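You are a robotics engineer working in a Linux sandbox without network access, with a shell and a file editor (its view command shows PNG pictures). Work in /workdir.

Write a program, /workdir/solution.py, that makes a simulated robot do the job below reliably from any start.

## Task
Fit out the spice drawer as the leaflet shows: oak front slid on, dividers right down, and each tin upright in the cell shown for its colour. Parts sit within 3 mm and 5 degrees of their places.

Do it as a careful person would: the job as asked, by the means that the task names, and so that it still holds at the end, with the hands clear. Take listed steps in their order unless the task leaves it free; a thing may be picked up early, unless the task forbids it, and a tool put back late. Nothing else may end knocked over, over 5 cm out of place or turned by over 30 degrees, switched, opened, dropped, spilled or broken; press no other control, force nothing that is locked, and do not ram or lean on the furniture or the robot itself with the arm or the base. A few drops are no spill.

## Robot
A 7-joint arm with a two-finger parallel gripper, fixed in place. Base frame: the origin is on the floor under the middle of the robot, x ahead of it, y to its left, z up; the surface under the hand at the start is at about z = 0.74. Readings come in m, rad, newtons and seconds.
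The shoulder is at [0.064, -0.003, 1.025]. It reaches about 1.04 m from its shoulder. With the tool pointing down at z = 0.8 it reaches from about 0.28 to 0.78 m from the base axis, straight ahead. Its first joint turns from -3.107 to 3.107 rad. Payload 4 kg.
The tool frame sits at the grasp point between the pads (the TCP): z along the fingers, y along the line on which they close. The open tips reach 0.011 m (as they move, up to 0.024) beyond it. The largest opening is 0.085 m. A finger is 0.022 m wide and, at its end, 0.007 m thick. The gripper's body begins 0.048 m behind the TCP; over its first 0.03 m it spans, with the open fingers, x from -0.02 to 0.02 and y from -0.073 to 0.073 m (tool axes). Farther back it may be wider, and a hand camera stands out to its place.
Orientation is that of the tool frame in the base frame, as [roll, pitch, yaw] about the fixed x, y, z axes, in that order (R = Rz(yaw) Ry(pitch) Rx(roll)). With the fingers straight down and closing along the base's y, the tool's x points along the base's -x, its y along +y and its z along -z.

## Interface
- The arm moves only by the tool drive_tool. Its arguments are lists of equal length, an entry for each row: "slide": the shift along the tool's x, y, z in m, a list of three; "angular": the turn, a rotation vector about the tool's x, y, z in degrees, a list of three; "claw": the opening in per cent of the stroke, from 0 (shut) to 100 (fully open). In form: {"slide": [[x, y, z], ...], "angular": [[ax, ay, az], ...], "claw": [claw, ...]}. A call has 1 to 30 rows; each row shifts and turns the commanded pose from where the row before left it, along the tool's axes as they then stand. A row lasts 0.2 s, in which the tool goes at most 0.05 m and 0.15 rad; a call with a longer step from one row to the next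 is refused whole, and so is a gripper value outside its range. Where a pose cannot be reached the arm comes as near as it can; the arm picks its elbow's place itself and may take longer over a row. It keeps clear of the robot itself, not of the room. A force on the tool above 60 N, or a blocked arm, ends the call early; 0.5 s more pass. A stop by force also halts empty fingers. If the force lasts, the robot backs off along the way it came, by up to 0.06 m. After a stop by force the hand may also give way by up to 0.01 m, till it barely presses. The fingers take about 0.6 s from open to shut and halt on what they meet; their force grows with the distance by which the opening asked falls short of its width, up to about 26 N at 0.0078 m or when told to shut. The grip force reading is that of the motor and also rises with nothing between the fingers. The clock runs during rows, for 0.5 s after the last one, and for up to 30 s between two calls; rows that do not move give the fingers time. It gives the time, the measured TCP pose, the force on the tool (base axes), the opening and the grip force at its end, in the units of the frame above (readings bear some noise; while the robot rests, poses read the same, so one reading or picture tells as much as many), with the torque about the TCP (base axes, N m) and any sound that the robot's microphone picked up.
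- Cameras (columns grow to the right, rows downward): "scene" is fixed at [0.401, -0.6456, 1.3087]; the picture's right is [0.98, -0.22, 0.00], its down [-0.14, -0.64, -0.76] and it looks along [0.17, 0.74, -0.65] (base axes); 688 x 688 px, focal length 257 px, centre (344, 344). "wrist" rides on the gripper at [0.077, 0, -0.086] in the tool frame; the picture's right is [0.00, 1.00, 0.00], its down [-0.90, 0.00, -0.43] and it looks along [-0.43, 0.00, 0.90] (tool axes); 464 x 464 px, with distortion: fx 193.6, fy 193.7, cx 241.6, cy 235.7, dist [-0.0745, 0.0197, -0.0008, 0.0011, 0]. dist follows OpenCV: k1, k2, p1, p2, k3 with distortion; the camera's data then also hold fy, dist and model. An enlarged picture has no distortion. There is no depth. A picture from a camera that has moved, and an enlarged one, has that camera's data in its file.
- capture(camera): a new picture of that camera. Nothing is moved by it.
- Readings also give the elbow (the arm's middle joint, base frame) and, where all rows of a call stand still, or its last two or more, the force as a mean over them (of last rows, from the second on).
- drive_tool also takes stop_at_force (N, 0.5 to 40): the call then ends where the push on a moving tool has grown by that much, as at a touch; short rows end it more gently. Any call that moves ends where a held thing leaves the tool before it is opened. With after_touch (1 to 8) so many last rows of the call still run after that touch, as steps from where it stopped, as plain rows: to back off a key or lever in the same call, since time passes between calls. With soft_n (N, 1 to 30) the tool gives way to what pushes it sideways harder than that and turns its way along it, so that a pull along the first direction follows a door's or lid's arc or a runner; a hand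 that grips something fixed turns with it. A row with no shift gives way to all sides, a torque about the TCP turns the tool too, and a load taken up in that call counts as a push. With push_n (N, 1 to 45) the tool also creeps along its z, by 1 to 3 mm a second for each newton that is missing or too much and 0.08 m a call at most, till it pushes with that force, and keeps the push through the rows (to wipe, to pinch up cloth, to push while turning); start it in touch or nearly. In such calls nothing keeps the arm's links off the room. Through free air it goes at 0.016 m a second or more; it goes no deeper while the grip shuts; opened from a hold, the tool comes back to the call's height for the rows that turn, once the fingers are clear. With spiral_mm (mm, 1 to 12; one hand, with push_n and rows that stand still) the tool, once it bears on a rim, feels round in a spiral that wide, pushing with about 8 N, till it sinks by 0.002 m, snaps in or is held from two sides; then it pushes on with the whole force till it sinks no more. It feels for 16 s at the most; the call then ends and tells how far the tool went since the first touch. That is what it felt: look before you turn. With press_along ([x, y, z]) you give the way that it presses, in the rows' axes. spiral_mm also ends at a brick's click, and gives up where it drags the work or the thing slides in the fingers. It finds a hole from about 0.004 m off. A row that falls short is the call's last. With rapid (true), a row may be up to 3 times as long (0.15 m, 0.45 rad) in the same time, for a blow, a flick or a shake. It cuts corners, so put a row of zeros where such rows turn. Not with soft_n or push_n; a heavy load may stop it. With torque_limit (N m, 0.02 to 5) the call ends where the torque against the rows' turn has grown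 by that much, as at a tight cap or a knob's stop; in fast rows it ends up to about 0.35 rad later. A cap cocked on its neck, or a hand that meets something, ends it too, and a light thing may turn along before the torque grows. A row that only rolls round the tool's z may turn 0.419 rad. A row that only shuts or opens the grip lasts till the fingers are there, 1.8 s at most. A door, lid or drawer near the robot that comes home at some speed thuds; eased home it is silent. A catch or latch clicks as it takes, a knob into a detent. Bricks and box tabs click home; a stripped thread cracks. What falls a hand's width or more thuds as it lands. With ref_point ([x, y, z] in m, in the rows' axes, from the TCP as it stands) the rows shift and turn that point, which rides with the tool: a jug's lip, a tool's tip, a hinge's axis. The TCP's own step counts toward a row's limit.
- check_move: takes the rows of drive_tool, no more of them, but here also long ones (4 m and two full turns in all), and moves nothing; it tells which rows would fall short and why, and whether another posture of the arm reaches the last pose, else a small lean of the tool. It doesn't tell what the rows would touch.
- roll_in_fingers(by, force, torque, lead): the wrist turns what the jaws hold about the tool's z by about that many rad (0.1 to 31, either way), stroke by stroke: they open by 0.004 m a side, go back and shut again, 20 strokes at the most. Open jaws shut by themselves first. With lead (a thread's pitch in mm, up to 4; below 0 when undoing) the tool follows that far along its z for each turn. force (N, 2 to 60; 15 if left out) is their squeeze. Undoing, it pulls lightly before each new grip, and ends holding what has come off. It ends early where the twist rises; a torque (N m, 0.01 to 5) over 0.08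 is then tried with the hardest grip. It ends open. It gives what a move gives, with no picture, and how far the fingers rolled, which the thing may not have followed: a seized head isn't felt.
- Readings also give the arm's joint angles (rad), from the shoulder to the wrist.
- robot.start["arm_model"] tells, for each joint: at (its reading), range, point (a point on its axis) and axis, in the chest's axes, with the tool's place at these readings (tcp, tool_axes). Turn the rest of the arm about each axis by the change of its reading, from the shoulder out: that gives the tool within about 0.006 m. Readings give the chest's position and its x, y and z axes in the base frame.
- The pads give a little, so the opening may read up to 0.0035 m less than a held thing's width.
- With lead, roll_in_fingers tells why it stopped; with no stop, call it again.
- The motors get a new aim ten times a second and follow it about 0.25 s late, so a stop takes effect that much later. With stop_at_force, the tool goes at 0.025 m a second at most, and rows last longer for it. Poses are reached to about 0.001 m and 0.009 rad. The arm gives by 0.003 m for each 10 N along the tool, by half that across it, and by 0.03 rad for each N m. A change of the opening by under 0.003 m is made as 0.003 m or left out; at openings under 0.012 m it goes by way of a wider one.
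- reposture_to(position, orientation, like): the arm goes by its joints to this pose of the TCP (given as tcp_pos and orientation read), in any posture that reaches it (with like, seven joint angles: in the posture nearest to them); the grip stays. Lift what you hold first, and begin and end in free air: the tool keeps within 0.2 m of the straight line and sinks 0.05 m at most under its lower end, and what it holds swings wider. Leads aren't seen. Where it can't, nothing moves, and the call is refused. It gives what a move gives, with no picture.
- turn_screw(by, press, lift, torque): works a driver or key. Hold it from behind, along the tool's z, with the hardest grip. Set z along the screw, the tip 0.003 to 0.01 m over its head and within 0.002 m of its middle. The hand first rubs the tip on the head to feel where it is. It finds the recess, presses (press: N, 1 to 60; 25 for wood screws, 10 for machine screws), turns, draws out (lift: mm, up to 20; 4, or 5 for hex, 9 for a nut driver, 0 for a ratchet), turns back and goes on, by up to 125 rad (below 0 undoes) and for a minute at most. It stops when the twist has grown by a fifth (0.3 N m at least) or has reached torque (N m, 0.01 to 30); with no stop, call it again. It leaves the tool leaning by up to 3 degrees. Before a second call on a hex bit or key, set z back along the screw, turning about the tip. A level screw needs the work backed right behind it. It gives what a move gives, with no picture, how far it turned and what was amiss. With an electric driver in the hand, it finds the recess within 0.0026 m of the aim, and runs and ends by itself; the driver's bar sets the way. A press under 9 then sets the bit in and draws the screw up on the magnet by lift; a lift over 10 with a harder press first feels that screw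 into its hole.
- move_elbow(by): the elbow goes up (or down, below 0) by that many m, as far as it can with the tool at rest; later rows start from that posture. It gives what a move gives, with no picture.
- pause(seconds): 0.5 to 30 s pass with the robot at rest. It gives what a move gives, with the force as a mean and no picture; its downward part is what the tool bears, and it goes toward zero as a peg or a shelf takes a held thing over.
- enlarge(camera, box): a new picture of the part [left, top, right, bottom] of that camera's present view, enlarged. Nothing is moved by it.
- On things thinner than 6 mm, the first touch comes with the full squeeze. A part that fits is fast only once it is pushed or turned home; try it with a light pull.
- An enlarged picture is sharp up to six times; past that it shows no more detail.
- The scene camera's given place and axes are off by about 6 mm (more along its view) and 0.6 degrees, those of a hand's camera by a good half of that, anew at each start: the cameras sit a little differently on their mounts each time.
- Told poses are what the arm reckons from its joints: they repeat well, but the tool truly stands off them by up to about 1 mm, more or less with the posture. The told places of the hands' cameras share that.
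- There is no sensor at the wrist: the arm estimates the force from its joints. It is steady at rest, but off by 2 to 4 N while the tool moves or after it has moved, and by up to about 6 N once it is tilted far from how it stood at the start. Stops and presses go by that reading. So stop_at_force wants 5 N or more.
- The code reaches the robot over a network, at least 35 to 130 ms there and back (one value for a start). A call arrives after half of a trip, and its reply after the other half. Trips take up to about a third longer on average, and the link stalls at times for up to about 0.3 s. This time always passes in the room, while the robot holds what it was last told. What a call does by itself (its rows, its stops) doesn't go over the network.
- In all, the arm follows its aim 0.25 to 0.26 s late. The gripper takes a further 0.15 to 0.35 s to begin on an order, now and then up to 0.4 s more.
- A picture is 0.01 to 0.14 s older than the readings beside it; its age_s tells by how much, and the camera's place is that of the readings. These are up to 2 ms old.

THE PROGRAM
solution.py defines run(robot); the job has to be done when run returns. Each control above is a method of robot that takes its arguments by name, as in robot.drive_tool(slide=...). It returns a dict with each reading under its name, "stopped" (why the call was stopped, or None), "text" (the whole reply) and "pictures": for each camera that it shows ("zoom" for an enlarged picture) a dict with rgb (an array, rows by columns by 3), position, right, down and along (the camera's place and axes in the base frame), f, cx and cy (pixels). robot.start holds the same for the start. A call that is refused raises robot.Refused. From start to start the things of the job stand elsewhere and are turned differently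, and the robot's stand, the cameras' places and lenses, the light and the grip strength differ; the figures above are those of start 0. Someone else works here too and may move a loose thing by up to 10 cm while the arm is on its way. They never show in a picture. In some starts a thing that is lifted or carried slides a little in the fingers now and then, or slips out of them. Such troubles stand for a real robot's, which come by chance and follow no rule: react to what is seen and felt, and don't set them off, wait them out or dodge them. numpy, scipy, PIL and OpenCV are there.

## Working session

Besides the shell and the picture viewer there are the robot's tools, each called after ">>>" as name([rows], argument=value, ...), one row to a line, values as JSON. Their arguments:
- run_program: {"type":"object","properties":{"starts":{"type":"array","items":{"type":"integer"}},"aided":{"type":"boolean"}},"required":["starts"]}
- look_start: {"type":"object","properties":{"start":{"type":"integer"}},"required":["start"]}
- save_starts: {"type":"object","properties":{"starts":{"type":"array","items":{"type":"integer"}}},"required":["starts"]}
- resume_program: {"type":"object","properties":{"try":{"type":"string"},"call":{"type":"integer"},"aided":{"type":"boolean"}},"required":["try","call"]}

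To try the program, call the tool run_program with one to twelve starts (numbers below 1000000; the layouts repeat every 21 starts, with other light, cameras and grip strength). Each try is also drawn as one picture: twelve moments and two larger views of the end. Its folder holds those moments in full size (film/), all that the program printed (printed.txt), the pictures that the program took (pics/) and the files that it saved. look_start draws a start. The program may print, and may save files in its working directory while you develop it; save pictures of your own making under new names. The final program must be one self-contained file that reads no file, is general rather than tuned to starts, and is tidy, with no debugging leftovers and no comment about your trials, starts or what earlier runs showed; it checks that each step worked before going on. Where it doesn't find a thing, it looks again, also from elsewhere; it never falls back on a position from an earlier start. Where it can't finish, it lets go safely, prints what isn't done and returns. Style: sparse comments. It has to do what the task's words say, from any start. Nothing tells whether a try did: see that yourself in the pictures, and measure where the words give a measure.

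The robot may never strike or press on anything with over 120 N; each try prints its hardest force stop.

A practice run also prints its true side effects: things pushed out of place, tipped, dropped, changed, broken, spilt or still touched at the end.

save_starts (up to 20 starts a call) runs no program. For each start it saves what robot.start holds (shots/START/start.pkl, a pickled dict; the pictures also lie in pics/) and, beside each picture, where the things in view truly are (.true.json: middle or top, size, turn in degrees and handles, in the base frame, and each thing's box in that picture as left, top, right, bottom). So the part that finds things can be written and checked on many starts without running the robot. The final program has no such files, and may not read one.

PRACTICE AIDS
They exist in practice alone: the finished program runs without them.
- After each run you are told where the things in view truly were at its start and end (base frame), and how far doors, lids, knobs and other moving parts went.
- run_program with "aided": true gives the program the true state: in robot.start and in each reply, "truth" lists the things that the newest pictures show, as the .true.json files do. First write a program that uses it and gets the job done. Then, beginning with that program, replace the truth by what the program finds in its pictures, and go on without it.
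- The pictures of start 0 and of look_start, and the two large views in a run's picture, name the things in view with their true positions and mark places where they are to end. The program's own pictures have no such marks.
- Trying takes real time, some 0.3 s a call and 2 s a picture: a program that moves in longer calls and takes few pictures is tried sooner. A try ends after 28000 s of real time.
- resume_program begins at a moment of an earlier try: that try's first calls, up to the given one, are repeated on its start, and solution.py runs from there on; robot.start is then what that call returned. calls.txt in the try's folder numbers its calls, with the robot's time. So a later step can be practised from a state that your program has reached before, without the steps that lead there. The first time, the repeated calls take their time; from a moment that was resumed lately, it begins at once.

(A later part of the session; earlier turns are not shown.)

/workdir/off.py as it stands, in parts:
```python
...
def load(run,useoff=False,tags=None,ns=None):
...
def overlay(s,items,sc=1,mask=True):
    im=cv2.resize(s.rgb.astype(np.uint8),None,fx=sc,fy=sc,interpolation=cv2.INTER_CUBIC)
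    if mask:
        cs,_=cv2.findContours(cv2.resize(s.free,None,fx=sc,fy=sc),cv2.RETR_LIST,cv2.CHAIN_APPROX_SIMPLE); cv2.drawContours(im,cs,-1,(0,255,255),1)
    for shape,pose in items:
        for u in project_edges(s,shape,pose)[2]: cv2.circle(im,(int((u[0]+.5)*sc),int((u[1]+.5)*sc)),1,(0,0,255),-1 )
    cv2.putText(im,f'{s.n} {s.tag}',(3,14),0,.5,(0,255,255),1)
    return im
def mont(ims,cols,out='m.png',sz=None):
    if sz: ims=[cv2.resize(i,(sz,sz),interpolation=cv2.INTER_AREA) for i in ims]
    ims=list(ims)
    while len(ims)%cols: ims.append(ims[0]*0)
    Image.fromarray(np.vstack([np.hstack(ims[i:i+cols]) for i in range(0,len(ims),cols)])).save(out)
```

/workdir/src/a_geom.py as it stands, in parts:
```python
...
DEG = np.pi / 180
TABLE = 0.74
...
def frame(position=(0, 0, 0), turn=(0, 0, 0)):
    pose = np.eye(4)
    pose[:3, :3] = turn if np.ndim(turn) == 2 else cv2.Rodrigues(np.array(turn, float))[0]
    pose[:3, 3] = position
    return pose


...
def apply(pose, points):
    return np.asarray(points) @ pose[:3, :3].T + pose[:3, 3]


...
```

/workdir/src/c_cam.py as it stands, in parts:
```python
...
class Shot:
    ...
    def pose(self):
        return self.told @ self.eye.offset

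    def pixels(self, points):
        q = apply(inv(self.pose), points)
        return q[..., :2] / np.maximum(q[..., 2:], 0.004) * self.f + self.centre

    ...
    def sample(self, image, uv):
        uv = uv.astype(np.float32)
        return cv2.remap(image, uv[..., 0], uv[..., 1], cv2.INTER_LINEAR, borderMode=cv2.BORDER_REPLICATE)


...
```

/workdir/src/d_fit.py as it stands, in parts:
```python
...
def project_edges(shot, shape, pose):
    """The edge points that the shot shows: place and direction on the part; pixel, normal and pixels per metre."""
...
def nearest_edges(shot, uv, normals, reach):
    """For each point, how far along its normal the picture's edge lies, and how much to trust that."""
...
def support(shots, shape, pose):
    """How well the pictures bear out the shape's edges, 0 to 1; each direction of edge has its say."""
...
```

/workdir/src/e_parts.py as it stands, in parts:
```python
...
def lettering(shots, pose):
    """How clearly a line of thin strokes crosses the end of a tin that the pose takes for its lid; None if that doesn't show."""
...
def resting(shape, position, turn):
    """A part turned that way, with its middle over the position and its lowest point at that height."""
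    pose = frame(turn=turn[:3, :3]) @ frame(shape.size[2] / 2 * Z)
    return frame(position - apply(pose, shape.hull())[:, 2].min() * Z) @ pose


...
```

```bash
cd /workdir; grep -n 'TROUBLE' runs/028_start59/log.txt; awk '/TROUBLE/{f=1} f' runs/028_start59/log.txt | cut -c1-200 | grep -v '^== ' | grep -v '^   go' | head -150
```

```text
322:TROUBLE 385.9 the short divider slipped out of the fingers
512:TROUBLE 575.2 the tin is no longer where it was
706:TROUBLE 745.3 the tin slipped out of the fingers
798:TROUBLE 871.9 the arm did not get where it was sent
868:TROUBLE 948.6 something is in the way of the tin
TROUBLE 385.9 the short divider slipped out of the fingers
   shot 59 survey
   shot 60 survey
   shot 61 survey
   shot 62 survey
   shot 63 survey
   shot 64 survey
   shot 65 survey
   shot 66 survey
drawer far [ 0.5643 -0.0058  0.7981] 0.47
find tin [0.43 0.52 0.61 0.36 0.44 0.43 0.53 0.49 0.19 0.33 0.46 0.16 0.23 0.15 0.14 0.12 0.15 0.13]
   shot 67 round tin
   shot 68 round tin
   shot 69 round tin
closer tin [0.7163 0.3189 0.8253] 0.36 0.42
   shot 70 round tin
   shot 71 round tin
   shot 72 round tin
closer tin [0.61   0.3415 0.8252] 0.33 0.4
find short divider [0.55 0.5  0.38 0.47 0.35 0.19 0.25 0.17 0.2 ]
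   shot 73 round short divider
   shot 74 round short divider
   shot 75 round short divider
closer short divider [0.6571 0.09   0.789 ] 0.55 0.73
  part tin [0.6073 0.2356 0.8252] 0.0 0 mace
  part tin [ 0.6052 -0.2483  0.8251] 0.0 0 juniper
  part tin [ 0.5256 -0.3844  0.8251] 0.0 0 turmeric
  part tin [ 0.6789 -0.3271  0.8252] -0.0 0 nutmeg
  part tin [0.673  0.2394 0.8251] 0.0 0 thyme
  part tin [0.4316 0.1622 0.8251] 0.0 0 paprika
  part tin [0.4457 0.2836 0.8248] 0.0 0 cloves
  part tin [0.7163 0.3189 0.8253] 0.0 0 poppy seed
  part tin [ 0.6944 -0.2439  0.825 ] 0.0 0 ginger
  part tin [0.61   0.3415 0.8252] -0.0 0 cinnamon
  part short divider [0.6571 0.09   0.789 ] 93.8 0 
grasp short divider 0.9 [0.6571 0.09   0.7929] yaw 94 lean [ 0. -0.  0.] 0.006 0.022 pad [0.    0.    3.921]
   shot 76 pre short divider
pre [0.6573 0.0903 0.789 ] moved [ 0.188  0.33  -0.031] -0.0 support 0.57
   shot 77 wide
grasp short divider 0.88 [0.6573 0.0903 0.7929] yaw 94 lean [-0. -0.  0.] 0.006 0.022 pad [0.    0.    3.921]
   shot 78 held short divider
hold [-0.465 -0.361  0.002] [-0.     0.    -0.082] 0.72
   shot 79 held short divider
hold [-0.057 -0.     0.003] [-0.     0.001  0.006] 0.62
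drawer now [-0.385 -0.433 -0.   ] [0.    0.    0.026] 0.28
lower left -4.2
press left 0.1
   shot 80 after short divider 4
drawer now [-0.963 -0.704 -0.   ] [-0.     0.    -0.098] 0.59
inspect short divider 4 [0.175 0.378] 0.56
choose cinnamon tin margin 8.1
grasp tin 0.0 [0.61   0.3415 0.8192] yaw 32 lean [-0. -0.  0.] 0.048 0.072 pad [ 0.     0.    -5.917]
   shot 81 pre tin
pre [0.6097 0.3418 0.8251] moved [-0.237  0.256 -0.026] 0.0 support 0.39
   shot 82 wide
grasp tin 0.0 [0.6097 0.3418 0.8192] yaw 32 lean [-0. -0.  0.] 0.048 0.072 pad [ 0.     0.    -5.917]
   shot 83 held tin
hold [ 0.908 -0.161  0.202] [-0.01 -0.    0.  ] 0.46
   shot 84 held tin
hold [ 0.239 -0.114  0.036] [-0.009  0.001  0.   ] 0.56
drawer now [-0.07  -0.161 -0.   ] [ 0.    -0.     0.026] 0.67
lower left 0.2
   shot 85 after cinnamon tin
drawer now [0.02  0.301 0.   ] [-0.    0.   -0.08] 0.58
inspect cinnamon tin [-1.039 -0.57 ] 0.55
choose paprika tin margin 3.3
   shot 86 round tin
   shot 87 round tin
   shot 88 round tin
choose paprika tin margin 3.8
grasp tin 0.0 [0.4316 0.1622 0.8192] yaw 24 lean [-0. -0.  0.] 0.048 0.072 pad [ 0.     0.    -5.917]
   shot 89 pre tin
pre [0.431  0.1629 0.8251] moved [-0.512  0.683 -0.029] -0.0 support 0.64
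   shot 90 wide
grasp tin 0.0 [0.431  0.1629 0.8191] yaw 24 lean [ 0. -0.  0.] 0.048 0.072 pad [ 0.     0.    -5.917]
   shot 91 held tin
hold [ 0.869 -0.136 -1.402] [-0.008  0.004 -0.   ] 0.52
   shot 92 held tin
hold [ 0.037 -0.105 -0.27 ] [-0.006  0.005 -0.   ] 0.57
drawer now [ 0.073 -0.363 -0.   ] [0.    0.    0.031] 0.62
lower left -0.2
   shot 93 after paprika tin
drawer now [0.221 0.096 0.   ] [-0.     0.    -0.021] 0.55
inspect paprika tin [-0.128 -0.067] 0.62
choose turmeric tin margin 3.5
grasp tin 0.0 [ 0.5256 -0.3844  0.8191] yaw -40 lean [-0.  0.  0.] 0.048 0.072 pad [ 0.     0.    -5.917]
   shot 94 pre tin
pre [ 0.5385 -0.3745  0.8251] moved [12.904  9.913 -0.   ] -0.0 support 0.07
TROUBLE 575.2 the tin is no longer where it was
   shot 95 survey
   shot 96 survey
   shot 97 survey
   shot 98 survey
   shot 99 survey
   shot 100 survey
   shot 101 survey
   shot 102 survey
drawer far [ 0.5632 -0.005   0.798 ] 0.45
find tin [0.56 0.61 0.36 0.62 0.41 0.31 0.41 0.54 0.27 0.19 0.45 0.23 0.12 0.14 0.13 0.08]
   shot 103 round tin
   shot 104 round tin
   shot 105 round tin
closer tin [0.7163 0.3195 0.825 ] 0.36 0.45
  part tin [0.6073 0.2355 0.8251] 0.0 0 mace
  part tin [ 0.6052 -0.2484  0.8251] 0.0 0 juniper
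  part tin [ 0.5072 -0.4433  0.8252] 0.0 0 turmeric
  part tin [ 0.679  -0.3276  0.8252] -0.0 0 nutmeg
  part tin [0.4458 0.2837 0.825 ] -0.0 0 cloves
  part tin [0.7163 0.3195 0.825 ] -0.0 0 poppy seed
  part tin [0.673  0.2396 0.8251] -0.0 0 thyme
  part tin [ 0.6946 -0.2443  0.825 ] 0.0 0 ginger
choose turmeric tin margin 6.3
grasp tin 0.0 [ 0.5072 -0.4433  0.8193] yaw -45 lean [-0.  0.  0.] 0.048 0.072 pad [ 0.     0.    -5.917]
   shot 106 pre tin
pre [ 0.5067 -0.4424  0.8252] moved [-0.498  0.835  0.065] -0.0 support 0.64
   shot 107 wide
grasp tin 0.0 [ 0.5067 -0.4424  0.8193] yaw -45 lean [-0. -0.  0.] 0.048 0.072 pad [ 0.     0.    -5.917]
   shot 108 held tin
hold [ 1.655 -0.188 -0.459] [-0.009  0.001  0.   ] 0.53
   shot 109 held tin
hold [ 0.058 -0.097  0.056] [-0.006 -0.003  0.   ] 0.58
drawer now [-0.066  0.088 -0.   ] [ 0.   -0.    0.07] 0.5
lower left -0.1
   shot 110 after turmeric tin
drawer now [-0.489 -0.096  0.   ] [-0.    -0.    -0.036] 0.49
inspect turmeric tin [-0.34   0.536] 0.47
choose thyme tin margin 7.7
grasp tin 0.0 [0.673  0.2396 0.8192] yaw 21 lean [-0. -0.  0.] 0.048 0.072 pad [ 0.     0.    -5.917]
   shot 111 pre tin
pre [0.6722 0.2402 0.825 ] moved [-0.828  0.522 -0.055] 0.0 support 0.55
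   shot 112 wide
grasp tin 0.0 [0.6722 0.2402 0.8191] yaw 21 lean [-0.  0.  0.] 0.048 0.072 pad [ 0.     0.    -5.917]
   shot 113 held tin
hold [ 1.223 -0.224 -0.323] [-0.009 -0.005  0.   ] 0.53
   shot 114 held tin
hold [ 0.387 -0.144  0.268] [-0.005 -0.009  0.   ] 0.58
drawer now [ 0.307  0.083 -0.   ] [ 0.     0.    -0.022] 0.46
lower left -0.2
   shot 115 after thyme tin
drawer now [ 0.161 -0.273 -0.   ] [-0.     0.     0.042] 0.44
inspect thyme tin [-0.415  0.457] 0.42
choose cloves tin margin 9.2
grasp tin 0.0 [0.4458 0.2837 0.819 ] yaw 36 lean [-0. -0.  0.] 0.048 0.072 pad [ 0.     0.    -5.917]
   shot 116 pre tin
pre [0.4449 0.2838 0.8249] moved [-0.947  0.109 -0.022] -0.0 support 0.45
   shot 117 wide
grasp tin 0.0 [0.4449 0.2838 0.819 ] yaw 36 lean [ 0. -0.  0.] 0.048 0.072 pad [ 0.     0.    -5.917]
   shot 118 held tin
hold [ 0.471 -0.167 -0.273] [-0.005 -0.006 -0.   ] 0.49
   shot 119 held tin
```

```bash
cd /workdir; sed -n '700,706p' runs/028_start59/log.txt | cut -c1-250; sed -n '706,935p' runs/028_start59/log.txt | grep -v '^== \|^   shot\|  part tin .* 0 [a-z]' | cut -c1-210 | awk '!/^   go/ || /left|stop|force|block/ || c-->0; /^grasp/{c=4}'
```

```text
   go 743.0 [0.7142 0.319  0.8411] miss [-0.17   0.662  0.335] [-0.044  0.18  -0.154] F [1.3 0.4 0.5] w 0.0477 el 1.21 q [ 0.4  1.1 -0.1  0.7  0.1  1.2 -0. ]  
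   go 744.6 [0.7141 0.3191 0.93  ] miss [-0.248  0.134 -0.677] [-0.153 -0.015 -0.135] F [ 0.6  0.2 -0.6] w 0.0481 el 1.22 q [ 0.4  1.1 -0.1  0.5  0.1  1.5 -0. ]  
== held tin
   shot 128 held tin
hold [ 0.127 -0.137 -7.964] [-0.003 -0.002  0.   ] 0.57
   go 745.3 [0.5311 0.0534 0.9379] miss [183.199 265.876  -5.306] [-2.852  0.163 18.605] F [0.3 0.8 0.5] w 0.0155 el 1.22 q [ 0.4  1.1 -0.1  0.4  0.1  1.5 -0. ]  stopped in row 1: the held thing left the tool; the commanded pose is now the measured o
TROUBLE 745.3 the tin slipped out of the fingers
TROUBLE 745.3 the tin slipped out of the fingers
drawer far [ 0.5633 -0.0047  0.7985] 0.35
find tin [0.51 0.27 0.48 0.28 0.48 0.27 0.18 0.26 0.2  0.22 0.17 0.15]
closer tin [ 0.5997 -0.6081  0.825 ] 0.22 0.05
closer tin [ 0.6198 -0.6022  0.825 ] 0.2 0.08
near tin [0.6641 0.4073 0.7696] 107 96 support 0.34 square 0.46 None
near tin [0.6634 0.4112 0.7633] -73 89 support 0.53 square 0.48 None
  part tin [0.652  0.4522 0.764 ] -74.3 90 cloves
choose poppy seed tin margin 5.5
grasp tin 5.63 [0.6602 0.4124 0.7746] yaw 104 lean [ -3.281 -16.407   0.   ] 0.048 0.078 pad [-10.988   0.    -40.553]
   go 821.5 [0.6432 0.4158 0.8756] miss [0.97  0.099 0.229] [0.131 0.135 0.027] F [1.3 0.6 0.5] w 0.0784 el 1.17 q [ 1.1  1.2  1.3  0.8 -1.   1.3  1.5]  
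   go 826.2 [0.6602 0.4124 0.7746] miss [ 0.346 -0.106 -0.762] [0.135 0.138 0.034] F [ 0.6  0.7 -1. ] w 0.0784 el 1.11 q [ 1.1  1.3  1.2  0.9 -1.   1.2  1.6]  
   go 828.8 [0.6602 0.4124 0.7753] miss [ 0.219 -0.193  0.303] [0.118 0.121 0.03 ] F [ 0.1  0.7 -0.7] w 0.0477 el 1.12 q [ 1.1  1.3  1.2  0.9 -1.   1.2  1.6]  
   go 830.1 [0.6602 0.4124 0.7953] miss [ 0.008 -0.22  -0.245] [0.232 0.121 0.03 ] F [-0.2  1.1 -0.3] w 0.0477 el 1.12 q [ 1.1  1.3  1.2  0.9 -1.   1.2  1.6]  
aside [ 0.5068 -0.3062  0.764 ] 90.0 lean (array([ 0.0654,  0.1134, -0.    ]), np.float64(0.08349108224394008))
   go 846.9 [ 0.4718 -0.286   0.7598] miss [-0.746  0.319 16.059] [0.056 0.222 0.195] F [0.6 0.6 1.7] w 0.0477 el 1.15 q [ 0.   1.3  1.4  1.5 -1.1  1.5  0.9]  stopped in row 10: the force on the tool changed by
lower left 12.2
near tin [ 0.467  -0.2844  0.7635] -29 89 support 0.59 square 0.52 None
grasp tin 1.03 [ 0.4732 -0.2881  0.7728] yaw -30 lean [18.928 32.373 -0.   ] 0.048 0.078 pad [ -8.793   0.    -35.253]
   go 864.5 [ 0.5479 -0.3298  1.04  ] miss [-0.193  0.36   0.091] [-0.069 -0.061  0.053] F [ 1.  -0.8  1.1] w 0.0851 el 1.27 q [-0.2  0.9  1.4  0.9 -1.   1.8  0.5]  
   go 871.9 [ 0.5048 -0.3065  0.8755] miss [-1.76  15.924  8.632] [-0.051  1.251 -1.592] F [-0.8 -0.6  1. ] w 0.0784 el 1.18 q [-0.6  1.2 -0.   0.5  0.1  2.1  0.1]  
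TROUBLE 871.9 the arm did not get where it was sent
   go 873.9 [ 0.503  -0.2906  0.8841] miss [0.3 0.3 0.1] [0. 0. 0.] F [-0.7 -0.6  1.7] w 0.0851 el 1.18 q [-0.6  1.2 -0.   0.5  0.1  2.1  0.1]  
   go 874.9 [ 0.503  -0.2906  0.8841] miss [0.2 0.4 0.1] [0. 0. 0.] F [-0.7 -0.8  1.6] w 0.0851 el 1.18 q [-0.6  1.2 -0.   0.5  0.1  2.1  0.1]  
drawer far [ 0.563  -0.0046  0.7977] 0.36
find tin [0.54 0.29 0.3  0.25 0.52 0.5  0.24 0.26 0.18 0.21 0.21 0.11]
closer tin [ 0.6211 -0.6039  0.825 ] 0.18 0.07
closer tin [ 0.5975 -0.608   0.825 ] 0.21 0.05
near tin [ 0.4668 -0.2855  0.764 ] -30 88 support 0.62 square 0.59 None
near tin [ 0.4666 -0.2847  0.763 ] -25 89 support 0.59 square 0.51 None
  part tin [ 0.5033 -0.3059  0.764 ] -29.9 90 poppy seed
choose poppy seed tin margin 7.7
grasp tin 1.13 [ 0.4613 -0.282   0.7728] yaw -30 lean [18.555 32.588 -0.   ] 0.048 0.078 pad [ -8.793   0.    -48.253]
   go 947.9 [ 0.4931 -0.3001  0.8754] miss [-0.13  -0.546  2.128] [-0.013  2.317  0.111] F [ 0.6 -1.4  0.7] w 0.0784 el 1.17 q [-0.6  1.2 -0.2  0.5  0.2  2.1  0. ]  
   go 948.6 [ 0.4613 -0.282   0.7728] miss [ 31.694 -18.586 104.705] [-0.011  2.318  0.107] F [ 1.  -1.3  0.6] w 0.0784 el 1.17 q [-0.6  1.2 -0.2  0.5  0.2  2.1  0. ]  
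TROUBLE 948.6 something is in the way of the tin
   go 950.6 [ 0.493  -0.3006  0.8775] miss [-0.1  0.   0. ] [0. 0. 0.] F [ 1.  -1.3  0.7] w 0.0851 el 1.17 q [-0.6  1.2 -0.2  0.5  0.2  2.1  0. ]  
   go 951.6 [ 0.493  -0.3006  0.8775] miss [0. 0. 0.] [0. 0. 0.] F [ 0.8 -1.5  0.8] w 0.0851 el 1.17 q [-0.6  1.2 -0.2  0.5  0.2  2.1  0. ]  
drawer far [ 0.5632 -0.0048  0.7983] 0.37
find tin [0.54 0.26 0.26 0.55 0.24 0.53 0.26 0.19 0.2  0.22 0.21 0.12]
closer tin [ 0.62   -0.6005  0.825 ] 0.2 0.08
closer tin [ 0.5997 -0.6081  0.825 ] 0.22 0.06
near tin [ 0.4671 -0.2849  0.7627] -30 88 support 0.63 square 0.59 None
near tin [ 0.4667 -0.2847  0.7632] -30 89 support 0.59 square 0.50 None
  part tin [ 0.5034 -0.3059  0.764 ] -30.2 90 poppy seed
choose poppy seed tin margin 5.9
grasp tin 1.26 [ 0.4504 -0.2752  0.7728] yaw -30 lean [18.816 32.438 -0.   ] 0.048 0.078 pad [ -8.793   0.    -61.253]
```

```bash
cd /workdir; ls runs/028_start59 runs/028_start59/film; cat runs/028_start59/printed.txt | tail; ls runs/ | grep -i '028\|png' | head -20
```

```text
runs/028_start59:
calls.txt
film
film.png
log.txt
pics
printed.txt
shots.pkl
solution.py

runs/028_start59/film:
00_0s.png
01_52s.png
02_103s.png
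03_147s.png
04_210s.png
05_296s.png
06_423s.png
07_590s.png
08_812s.png
09_952s.png
10_1120s.png
11_1296s.png
short divider 4: the short divider slipped out of the fingers
turmeric tin: the tin is no longer where it was
poppy seed tin: the tin slipped out of the fingers
poppy seed tin: the arm did not get where it was sent
poppy seed tin: something is in the way of the tin
The drawer is fitted out.
028_start56
028_start57
028_start58
028_start59
028_start60
028_start61
028_start74
028_start75
```

```bash
cd /workdir; grep -n 'shot' runs/028_start74/log.txt | awk '{print $3,$4,$5}' | tr '\n' ';' | tail -c 1500; echo; grep 'shot' runs/028_start59/log.txt | awk '{print $2,$3,$4}' | tr '\n' ';' | tail -c 2200
```

```text
ound tin;184 round tin;185 round tin;186 round tin;187 round tin;188 round tin;189 round tin;190 survey ;191 survey ;192 survey ;193 survey ;194 survey ;195 survey ;196 survey ;197 survey ;198 round tin;199 round tin;200 round tin;201 round tin;202 round tin;203 round tin;204 round tin;205 round tin;206 round tin;207 round tin;208 round tin;209 round tin;210 round tin;211 round tin;212 round tin;213 round tin;214 round tin;215 round tin;216 round tin;217 round tin;218 round tin;219 round tin;220 round tin;221 round tin;222 round tin;223 round tin;224 round tin;225 survey ;226 survey ;227 survey ;228 survey ;229 survey ;230 survey ;231 survey ;232 survey ;233 round tin;234 round tin;235 round tin;236 round tin;237 round tin;238 round tin;239 round tin;240 round tin;241 round tin;242 pre tin;243 wide ;244 held tin;245 held tin;246 after paprika;247 round tin;248 round tin;249 round tin;250 pre tin;251 wide ;252 held tin;253 held tin;254 after turmeric;255 pre tin;256 wide ;257 held tin;258 held tin;259 after thyme;260 pre tin;261 wide ;262 held tin;263 held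 tin;264 after cloves;265 round tin;266 round tin;267 round tin;268 pre tin;269 wide ;270 held tin;271 held tin;272 after ginger;273 pre tin;274 wide ;275 held tin;276 held tin;277 after poppy;278 pre tin;279 wide ;280 held tin;281 held tin;282 after mace;283 round tin;284 round tin;285 round tin;286 pre tin;287 wide ;288 held tin;289 held tin;290 after nutmeg;291 pre tin;292 wide ;293 held tin;294 held tin;295 after juniper;
 short;55 held short;56 after short;57 pre short;58 wide ;59 survey ;60 survey ;61 survey ;62 survey ;63 survey ;64 survey ;65 survey ;66 survey ;67 round tin;68 round tin;69 round tin;70 round tin;71 round tin;72 round tin;73 round short;74 round short;75 round short;76 pre short;77 wide ;78 held short;79 held short;80 after short;81 pre tin;82 wide ;83 held tin;84 held tin;85 after cinnamon;86 round tin;87 round tin;88 round tin;89 pre tin;90 wide ;91 held tin;92 held tin;93 after paprika;94 pre tin;95 survey ;96 survey ;97 survey ;98 survey ;99 survey ;100 survey ;101 survey ;102 survey ;103 round tin;104 round tin;105 round tin;106 pre tin;107 wide ;108 held tin;109 held tin;110 after turmeric;111 pre tin;112 wide ;113 held tin;114 held tin;115 after thyme;116 pre tin;117 wide ;118 held tin;119 held tin;120 after cloves;121 pre tin;122 wide ;123 held tin;124 held tin;125 after ginger;126 pre tin;127 wide ;128 held tin;129 survey ;130 survey ;131 survey ;132 survey ;133 survey ;134 survey ;135 survey ;136 survey ;137 round tin;138 round tin;139 round tin;140 round tin;141 round tin;142 round tin;143 round tin;144 round tin;145 round tin;146 round tin;147 round tin;148 round tin;149 survey ;150 survey ;151 survey ;152 survey ;153 survey ;154 survey ;155 survey ;156 survey ;157 round tin;158 round tin;159 round tin;160 round tin;161 round tin;162 round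 tin;163 round tin;164 round tin;165 round tin;166 survey ;167 survey ;168 survey ;169 survey ;170 survey ;171 survey ;172 survey ;173 survey ;174 round tin;175 round tin;176 round tin;177 round tin;178 round tin;179 round tin;180 round tin;181 round tin;182 round tin;183 round tin;184 round tin;185 round tin;186 round tin;187 round tin;188 round tin;189 round tin;190 round tin;191 round tin;192 pre tin;193 wide ;194 held tin;195 held tin;196 after poppy;197 pre tin;198 wide ;199 held tin;200 held tin;201 after mace;202 pre tin;203 wide ;204 held tin;205 held tin;206 after nutmeg;207 pre tin;208 wide ;209 held tin;210 held tin;211 after juniper;212 after cinnamon;213 after paprika;214 after turmeric;215 after thyme;216 after cloves;217 after ginger;218 after poppy;219 after mace;220 after nutmeg;221 after juniper;
```

```bash
cd /workdir; cat > t20.py <<'E'
from off import *
A,_=load('runs/028_start74',True,ns=[118,119,120,130,131,132])
B,_=load('runs/028_start59',True,ns=[143,144,145,146,147,148])
mont([overlay(s,[],mask=False) for s in A+B],4,'m.png',sz=380)
E
python3 t20.py; grep -n 'shot 1[01]\|shot 1[23]\|^near\|TROUBLE' runs/028_start74/log.txt | cut -c1-90 | sed -n '8,60p'
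```

```text
292:near oak front [ 0.714  -0.1804  0.8176] -107 90 support 0.57 square 0.55 0.69
315:near oak front [ 0.5055 -0.3538  0.7861] -165 0 support 0.57 square 0.57 0.57
524:   shot 100 held short divider
539:   shot 101 after short divider 4
546:   shot 102 pre tin
549:   shot 103 wide
556:TROUBLE 736.2 the tin slipped out of the fingers
562:   shot 104 survey
565:   shot 105 survey
568:   shot 106 survey
571:   shot 107 survey
574:   shot 108 survey
577:   shot 109 survey
580:   shot 110 survey
583:   shot 111 survey
588:   shot 112 round tin
591:   shot 113 round tin
594:   shot 114 round tin
599:   shot 115 round tin
602:   shot 116 round tin
605:   shot 117 round tin
607:near tin [0.6734 0.3839 0.7648] 127 90 support 0.42 square 0.41 None
610:   shot 118 round tin
613:   shot 119 round tin
616:   shot 120 round tin
617:near tin [0.6733 0.3844 0.7646] -56 88 support 0.34 square 0.31 None
631:   shot 121 round tin
634:   shot 122 round tin
637:   shot 123 round tin
642:   shot 124 round tin
645:   shot 125 round tin
648:   shot 126 round tin
665:   shot 127 round tin
668:   shot 128 round tin
671:   shot 129 round tin
672:near tin [ 0.4341 -0.3551  0.7628] -40 89 support 0.38 square 0.26 None
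675:TROUBLE 897.3 the arm did not get where it was sent
681:   shot 130 survey
684:   shot 131 survey
687:   shot 132 survey
690:   shot 133 survey
693:   shot 134 survey
696:   shot 135 survey
699:   shot 136 survey
702:   shot 137 survey
707:   shot 138 round tin
710:   shot 139 round tin
715:near tin [ 0.434  -0.3547  0.7636] -44 89 support 0.30 square 0.30 None
725:near tin [ 0.4327 -0.3548  0.7623] 129 91 support 0.31 square 0.22 None
739:TROUBLE 955.9 the arm did not get where it was sent
801:near tin [ 0.4339 -0.355   0.7636] -62 90 support 0.28 square 0.28 None
802:near tin [ 0.4001 -0.5696  0.7993] -86 61 support 0.30 square 0.00 None
803:near tin [ 0.4339 -0.355   0.7635] -44 90 support 0.28 square 0.28 None
```

View /workdir/m.png

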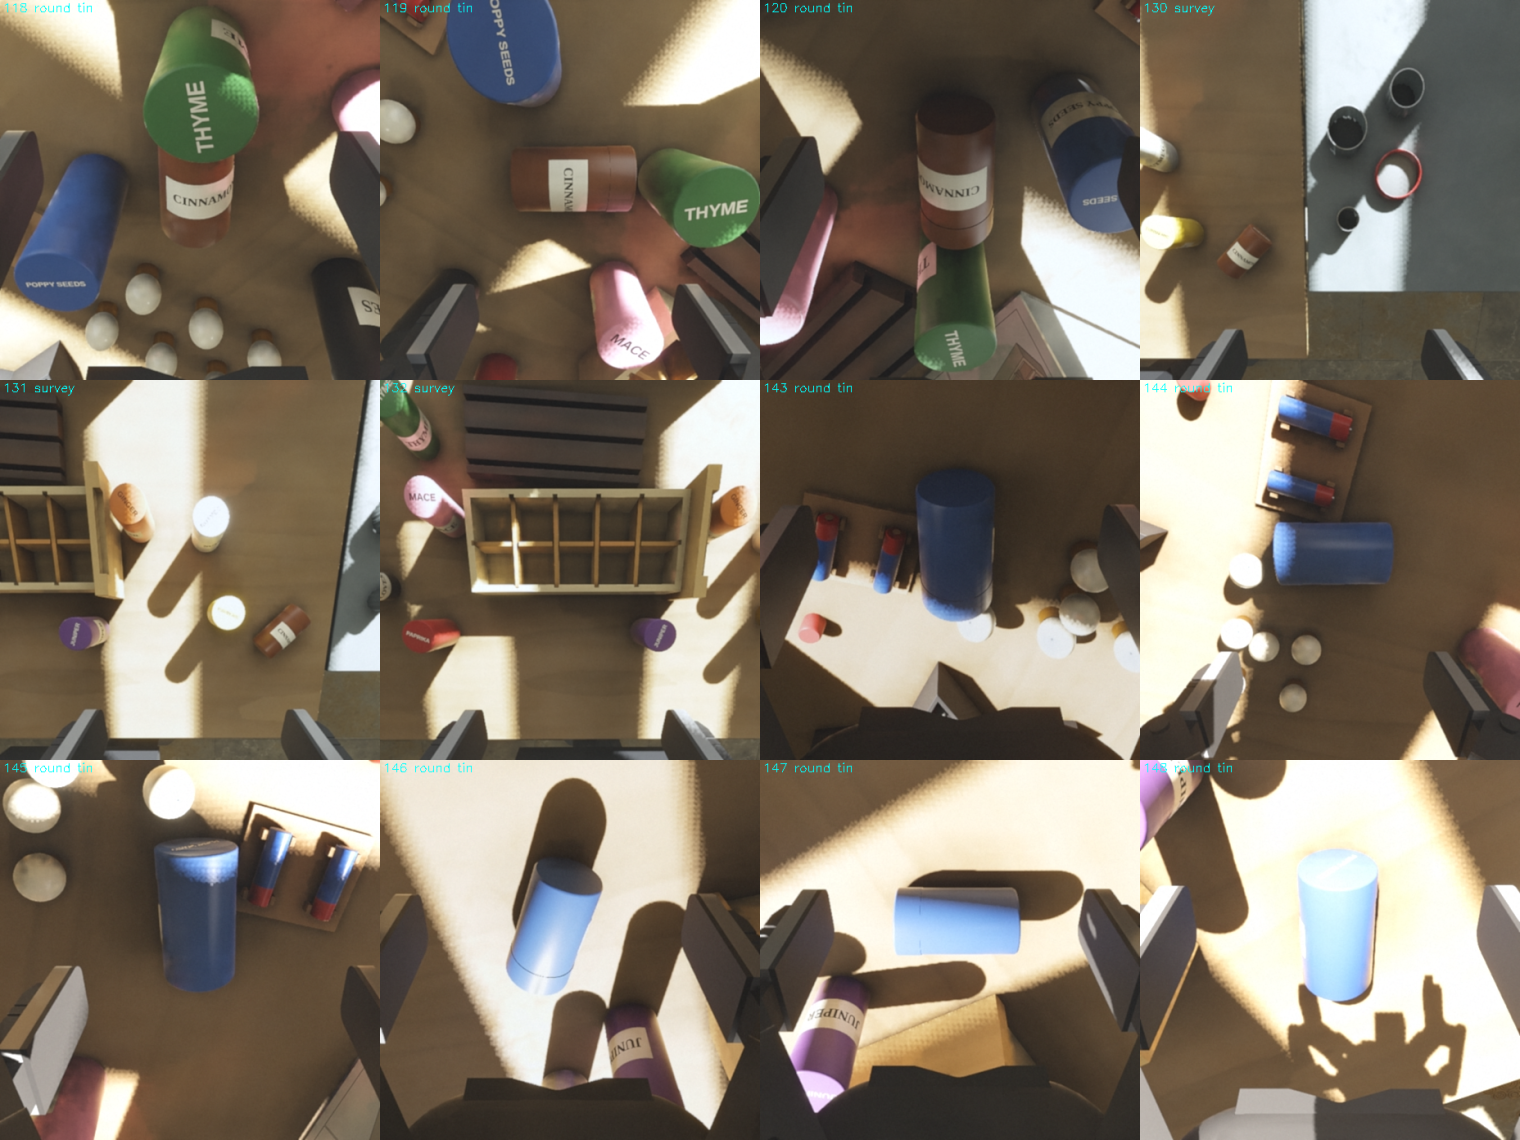

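```bash
cd /workdir; cat > t20.py <<'E'
from off import *
ims=[]
for ns in ([95,96,97,98,99,100,101,102],[129,130,131,132,133,134,135,136],[149,150,151,152,153,154,155,156]):
    S,_=load('runs/028_start59',True,ns=ns)
    xs,ys=np.arange(0.5,0.85,0.0007),np.arange(0.3,0.65,0.0007)
    grid=np.dstack([*np.meshgrid(xs,ys),np.full((len(ys),len(xs)),0.76)])
    s=min(S,key=lambda s:np.linalg.norm(s.pose[:2,3]-[0.62,0.45]))
    ims.append(s.sample(s.rgb,s.pixels(grid)).astype(np.uint8)[::-1])
mont(ims,3,'m.png')
E
python3 t20.py
```

```text
(no output)
```

View /workdir/m.png

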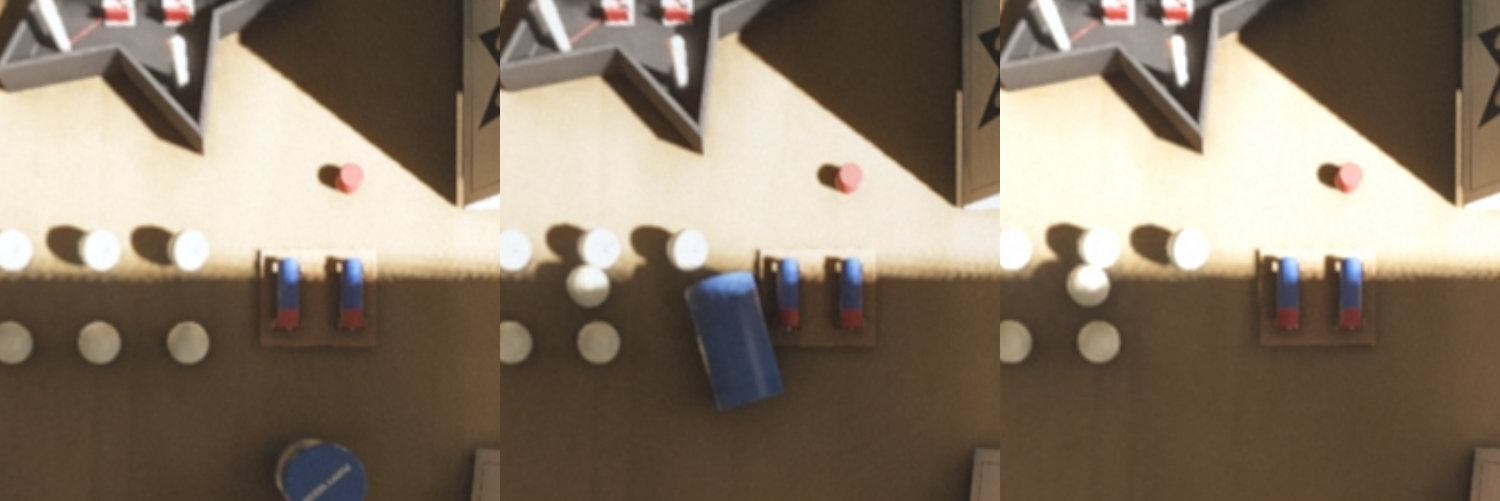

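```bash
cd /workdir; cat > t20.py <<'E'
from off import *
S,_=load('runs/028_start74',True,ns=[127,128,129,141,142,143])
sh=TIN_KIND.whole
ims=[]
for grp in (S[:3],S[3:]):
    best=None
    for yaw in (-44,136):
        p=resting(sh,np.array([0.434,-0.355,TABLE]),frame(turn=yaw*DEG*Z)@frame(turn=np.pi/2*Y))
        p=fit(grp,sh,p,ANY_WAY)
        print(yaw,apply(p,-0.0425*Z),p[:3,2],support(grp,sh,p),[round(support([s],sh,p),2) for s in grp], lettering(grp,p))
    for s in grp:
        pts,along,uv,n,sc=project_edges(s,sh,p)
        near=max(0.8,0.0005*np.median(sc)); shift,trust=nearest_edges(s,uv,n,2*near)
        g=np.abs(along).argmax(1)
        print(s.n,'near %.1f'%near,[(int((g==k).sum()),round(float(trust[g==k].mean()),2),round(float(np.abs(shift[g==k]).mean()),2)) for k in range(3) if (g==k).any()])
        im=overlay(s,[(sh,p)],sc=3); c=s.pixels(apply(p,-0.0425*Z))*3; x,y=np.clip(c.astype(int)-250,0,im.shape[0]-500)
        ims.append(im[y:y+500,x:x+500])
mont(ims,3,'m.png')
E
python3 t20.py
```

```text
-44 [ 0.4341 -0.3551  0.7628] [ 0.7066 -0.7074  0.017 ] 0.3786842115155288 [0.4, 0.29, 0.35] 0.12059518
136 [ 0.4341 -0.3551  0.7628] [-0.7066  0.7074 -0.0169] 0.3704933330240067 [0.4, 0.28, 0.34] 0.001949735
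127 near 1.0 [(29, 0.36, 0.65), (30, 0.46, 0.56), (32, 0.68, 0.83)]
128 near 0.9 [(16, 0.3, 1.15), (20, 0.4, 0.63), (32, 0.55, 1.01)]
129 near 0.9 [(28, 0.4, 0.94), (30, 0.42, 0.56), (32, 0.49, 0.95)]
-44 [ 0.4327 -0.3548  0.7623] [ 0.7046 -0.7096 -0.009 ] 0.3079909422851064 [0.36, 0.25, 0.24] 0.116041064
136 [ 0.4327 -0.3548  0.7623] [-0.7037  0.7104  0.0091] 0.3037496318477251 [0.36, 0.24, 0.23] 0.00094535295
141 near 1.0 [(29, 0.31, 0.77), (30, 0.37, 0.7), (32, 0.68, 0.62)]
142 near 0.9 [(15, 0.18, 1.28), (20, 0.42, 0.9), (32, 0.53, 0.91)]
143 near 0.9 [(28, 0.26, 1.32), (30, 0.26, 1.79), (32, 0.5, 0.96)]
```

View /workdir/m.png

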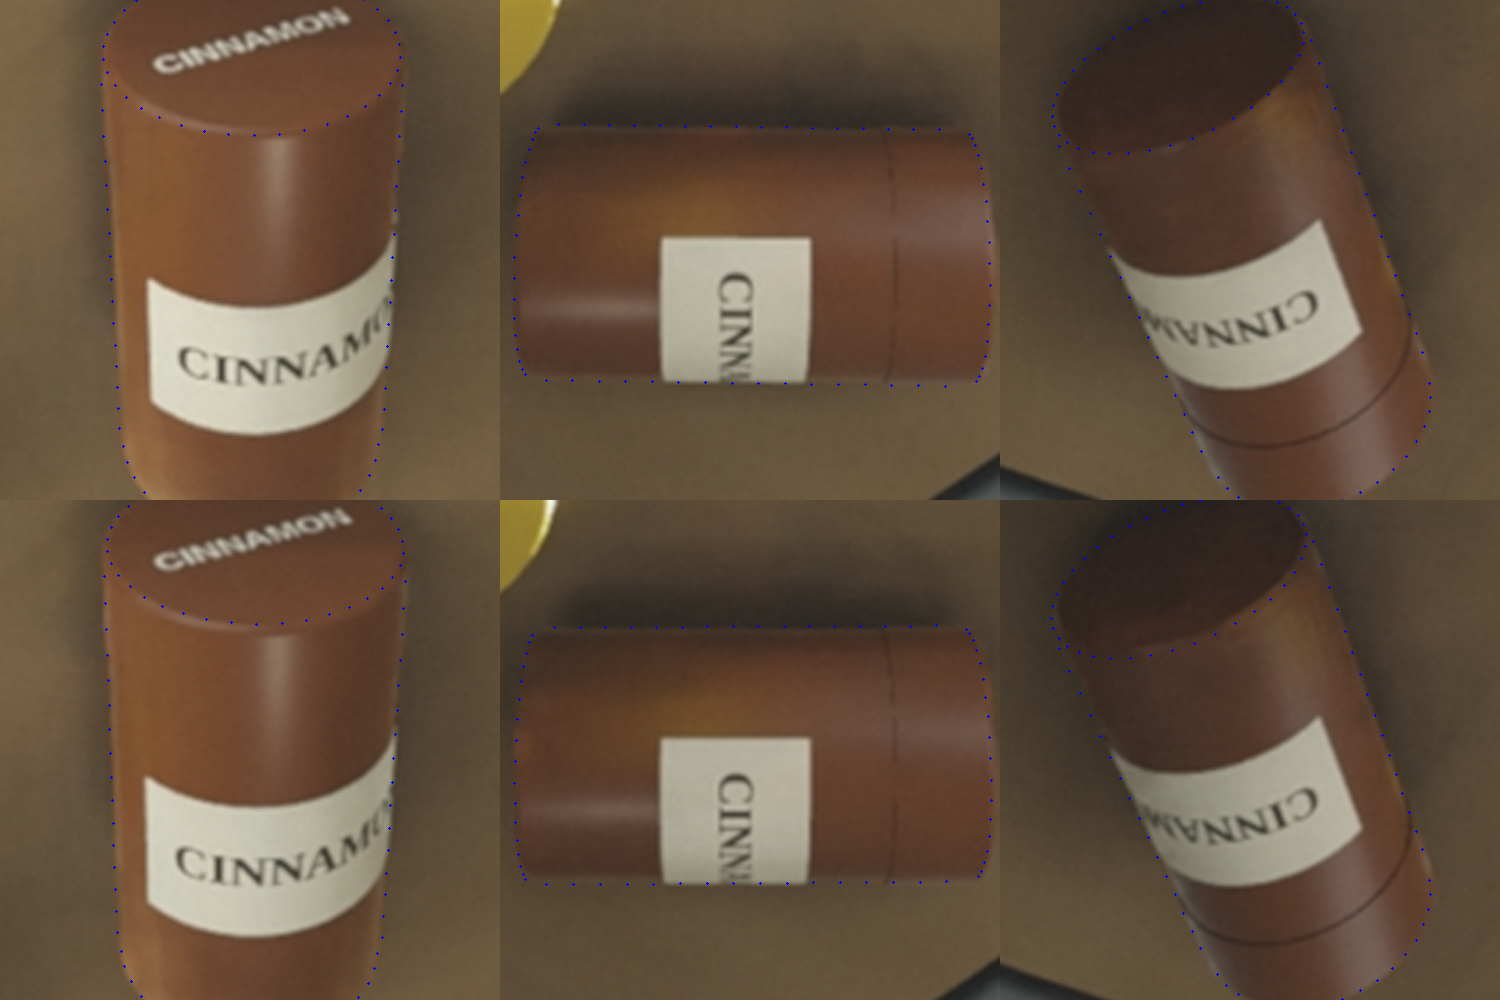

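```bash
cd /workdir; sed -n '739,1200p' runs/028_start74/log.txt | grep '^near\|TROUBLE\|shot.*round\|^closer' | awk '/shot/{s=s" "$2; next} {print (s?"["s" ]":""), $0; s=""}' | cut -c1-130 | head -90
```

```text
 TROUBLE 955.9 the arm did not get where it was sent
[ 152 153 154 ] closer tin [ 0.6009 -0.1193  0.825 ] 0.39 0.51
[ 155 156 157 ] closer tin [ 0.6006 -0.5207  0.825 ] 0.2 0.05
[ 158 159 160 ] closer tin [ 0.53   -0.5828  0.825 ] 0.16 0.07
 near tin [ 0.4339 -0.355   0.7636] -62 90 support 0.28 square 0.28 None
 near tin [ 0.4001 -0.5696  0.7993] -86 61 support 0.30 square 0.00 None
 near tin [ 0.4339 -0.355   0.7635] -44 90 support 0.28 square 0.28 None
 near tin [ 0.4662 -0.2548  0.7839] -180 179 support 0.29 square 0.00 None
 near tin [ 0.4548 -0.0285  0.7696] -176 86 support 0.24 square 0.19 None
 near tin [0.4548 0.0267 0.7708] 176 86 support 0.15 square 0.00 None
 near tin [0.3862 0.2369 0.7649] 0 85 support 0.24 square 0.24 None
 near tin [0.383  0.3268 0.8228] 150 70 support 0.23 square 0.00 None
 near tin [0.4728 0.5749 0.7713] 179 110 support 0.21 square 0.00 None
 near tin [ 0.6085 -0.5221  0.7921] -26 161 support 0.33 square 0.00 None
[ 161 162 163 ] near tin [ 0.6123 -0.5129  0.795 ] -60 151 support 0.20 square 0.00 None
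 near tin [ 0.4705 -0.3925  0.7643] 131 89 support 0.17 square 0.17 None
 near tin [ 0.5859 -0.2272  0.7911] -180 177 support 0.25 square 0.00 None
 near tin [ 0.5379 -0.0302  0.7873] 177 85 support 0.21 square 0.21 None
 near tin [0.5931 0.0907 0.7839] 0 87 support 0.28 square 0.27 None
 near tin [0.5375 0.2014 0.7732] 0 86 support 0.25 square 0.00 None
 near tin [0.5986 0.3339 0.8519] 87 89 support 0.18 square 0.00 None
 near tin [0.6039 0.5705 0.788 ] 32 139 support 0.24 square 0.00 None
 near tin [ 0.6213 -0.5199  0.7875] 180 174 support 0.30 square 0.22 None
 near tin [ 0.6208 -0.4406  0.787 ] -180 148 support 0.12 square 0.00 None
 near tin [ 0.7472 -0.2598  0.7665] 98 88 support 0.12 square 0.12 None
 near tin [ 0.6773 -0.0001  0.7835] 0 87 support 0.28 square 0.21 None
 near tin [ 0.6773 -0.0001  0.7835] 0 87 support 0.28 square 0.21 None
 near tin [0.729  0.232  0.7659] -2 85 support 0.18 square 0.14 None
 near tin [0.7867 0.3506 0.7814] 128 172 support 0.27 square 0.18 None
 near tin [0.7039 0.5487 0.7792] 86 57 support 0.26 square 0.00 None
 near tin [ 0.7722 -0.5825  0.7572] -128 78 support 0.18 square 0.00 None
 near tin [ 0.9275 -0.4168  0.7822] 88 87 support 0.16 square 0.10 None
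 near tin [ 0.8326 -0.1646  0.7632] -82 96 support 0.14 square 0.10 None
 near tin [ 0.8706 -0.0599  0.7852] 0 56 support 0.33 square 0.00 None
[ 164 165 166 ] near tin [ 0.8602 -0.0704  0.7649] -83 89 support 0.22 square 0.22 None
 near tin [0.8349 0.0608 0.7758] 0 70 support 0.34 square 0.00 None
[ 167 168 169 ] near tin [0.8691 0.0353 0.7904] -75 69 support 0.17 square 0.00 None
 near tin [0.8317 0.1653 0.7876] 0 71 support 0.34 square 0.00 None
[ 170 171 172 ] near tin [0.8607 0.1614 0.8034] -180 162 support 0.18 square 0.00 None
 near tin [0.7872 0.3503 0.7818] 128 171 support 0.26 square 0.17 None
 near tin [0.8505 0.6049 0.8015] -172 67 support 0.30 square 0.00 None
 near tin [ 0.4342 -0.3548  0.7619] 136 91 support 0.28 square 0.27 None
 near tin [ 0.3927 -0.5134  0.7688] -90 108 support 0.19 square 0.00 None
 near tin [ 0.4342 -0.3549  0.7619] 134 90 support 0.29 square 0.27 None
 near tin [ 0.4654 -0.2582  0.7838] 180 174 support 0.34 square 0.21 None
 near tin [ 0.4546 -0.0283  0.7682] 0 87 support 0.18 square 0.18 None
 near tin [0.3445 0.0037 0.759 ] -88 87 support 0.14 square 0.10 None
 near tin [0.3859 0.2291 0.7623] -176 85 support 0.33 square 0.24 None
[ 181 182 183 ] near tin [0.3695 0.1874 0.7899] 0 146 support 0.16 square 0.00 None
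 near tin [0.4009 0.3503 0.8276] 150 75 support 0.14 square 0.00 None
 near tin [0.4748 0.5823 0.771 ] 165 106 support 0.20 square 0.00 None
 near tin [ 0.5444 -0.606   0.7878] 26 166 support 0.28 square 0.00 None
 near tin [ 0.4707 -0.3925  0.7646] 131 89 support 0.17 square 0.17 None
 near tin [ 0.5885 -0.2262  0.7843] 180 180 support 0.61 square 0.60 None
 near tin [ 0.5376 -0.0289  0.7868] 0 86 support 0.31 square 0.25 None
[ 184 185 186 ] near tin [ 0.5573 -0.0727  0.7725] 46 72 support 0.13 square 0.00 None
 near tin [0.5935 0.0859 0.7877] 1 87 support 0.18 square 0.18 None
 near tin [0.537  0.199  0.7797] -178 86 support 0.25 square 0.21 None
 near tin [0.5071 0.4144 0.7865] -51 20 support 0.15 square 0.00 None
 near tin [0.5315 0.561  0.7996] 138 133 support 0.22 square 0.00 None
 near tin [ 0.6213 -0.5141  0.7944] -90 151 support 0.22 square 0.00 None
 near tin [ 0.6179 -0.4206  0.764 ] -92 95 support 0.09 square 0.09 None
 near tin [ 0.6256 -0.1506  0.7928] -61 103 support 0.11 square 0.00 None
 near tin [ 0.6774 -0.0002  0.7832] 1 87 support 0.20 square 0.14 None
 near tin [0.6147 0.089  0.7931] 0 63 support 0.20 square 0.00 None
 near tin [0.6156 0.1477 0.7928] 180 123 support 0.17 square 0.00 None
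 near tin [0.7208 0.3224 0.8049] 51 11 support 0.25 square 0.00 None
 near tin [0.6989 0.5444 0.7761] 90 76 support 0.24 square 0.00 None
 near tin [ 0.768  -0.5917  0.7891] -90 152 support 0.11 square 0.00 None
 near tin [ 0.9275 -0.4168  0.7822] 88 87 support 0.16 square 0.10 None
 near tin [ 0.8359 -0.1701  0.7674] -106 92 support 0.13 square 0.12 None
 near tin [ 0.8395 -0.0794  0.7653] 95 95 support 0.30 square 0.25 None
 near tin [0.8325 0.0609 0.7827] 0 70 support 0.23 square 0.00 None
 near tin [0.8296 0.1644 0.7941] 0 71 support 0.22 square 0.00 None
 near tin [0.7882 0.3496 0.7823] 129 169 support 0.20 square 0.12 None
 near tin [0.8505 0.6049 0.8015] -172 67 support 0.30 square 0.00 None
[ 187 188 189 ] TROUBLE 1285.9 the cinnamon tin is not to be found
[ 198 199 200 ] closer tin [0.7165 0.3188 0.8252] 0.38 0.52
[ 201 202 203 ] closer tin [ 0.6015 -0.1193  0.825 ] 0.37 0.47
[ 204 205 206 ] closer tin [ 0.6002 -0.5196  0.825 ] 0.2 0.05
 near tin [ 0.4341 -0.3548  0.7631] 171 90 support 0.29 square 0.29 None
 near tin [ 0.394  -0.5845  0.7731] -90 70 support 0.25 square 0.00 None
 near tin [ 0.4341 -0.3548  0.7632] 137 90 support 0.29 square 0.29 None
 near tin [ 0.4613 -0.2627  0.7877] -129 165 support 0.17 square 0.00 None
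 near tin [ 0.4547 -0.0283  0.7703] -177 86 support 0.28 square 0.19 None
 near tin [ 0.4543 -0.0085  0.7732] -176 86 support 0.16 square 0.00 None
 near tin [0.3857 0.2335 0.7642] -176 85 support 0.27 square 0.24 None
 near tin [0.4144 0.3097 0.8685] 60 73 support 0.23 square 0.00 None
 near tin [0.4777 0.5685 0.7823] 32 138 support 0.22 square 0.00 None
 near tin [ 0.6089 -0.5223  0.7916] -26 161 support 0.34 square 0.00 None
```

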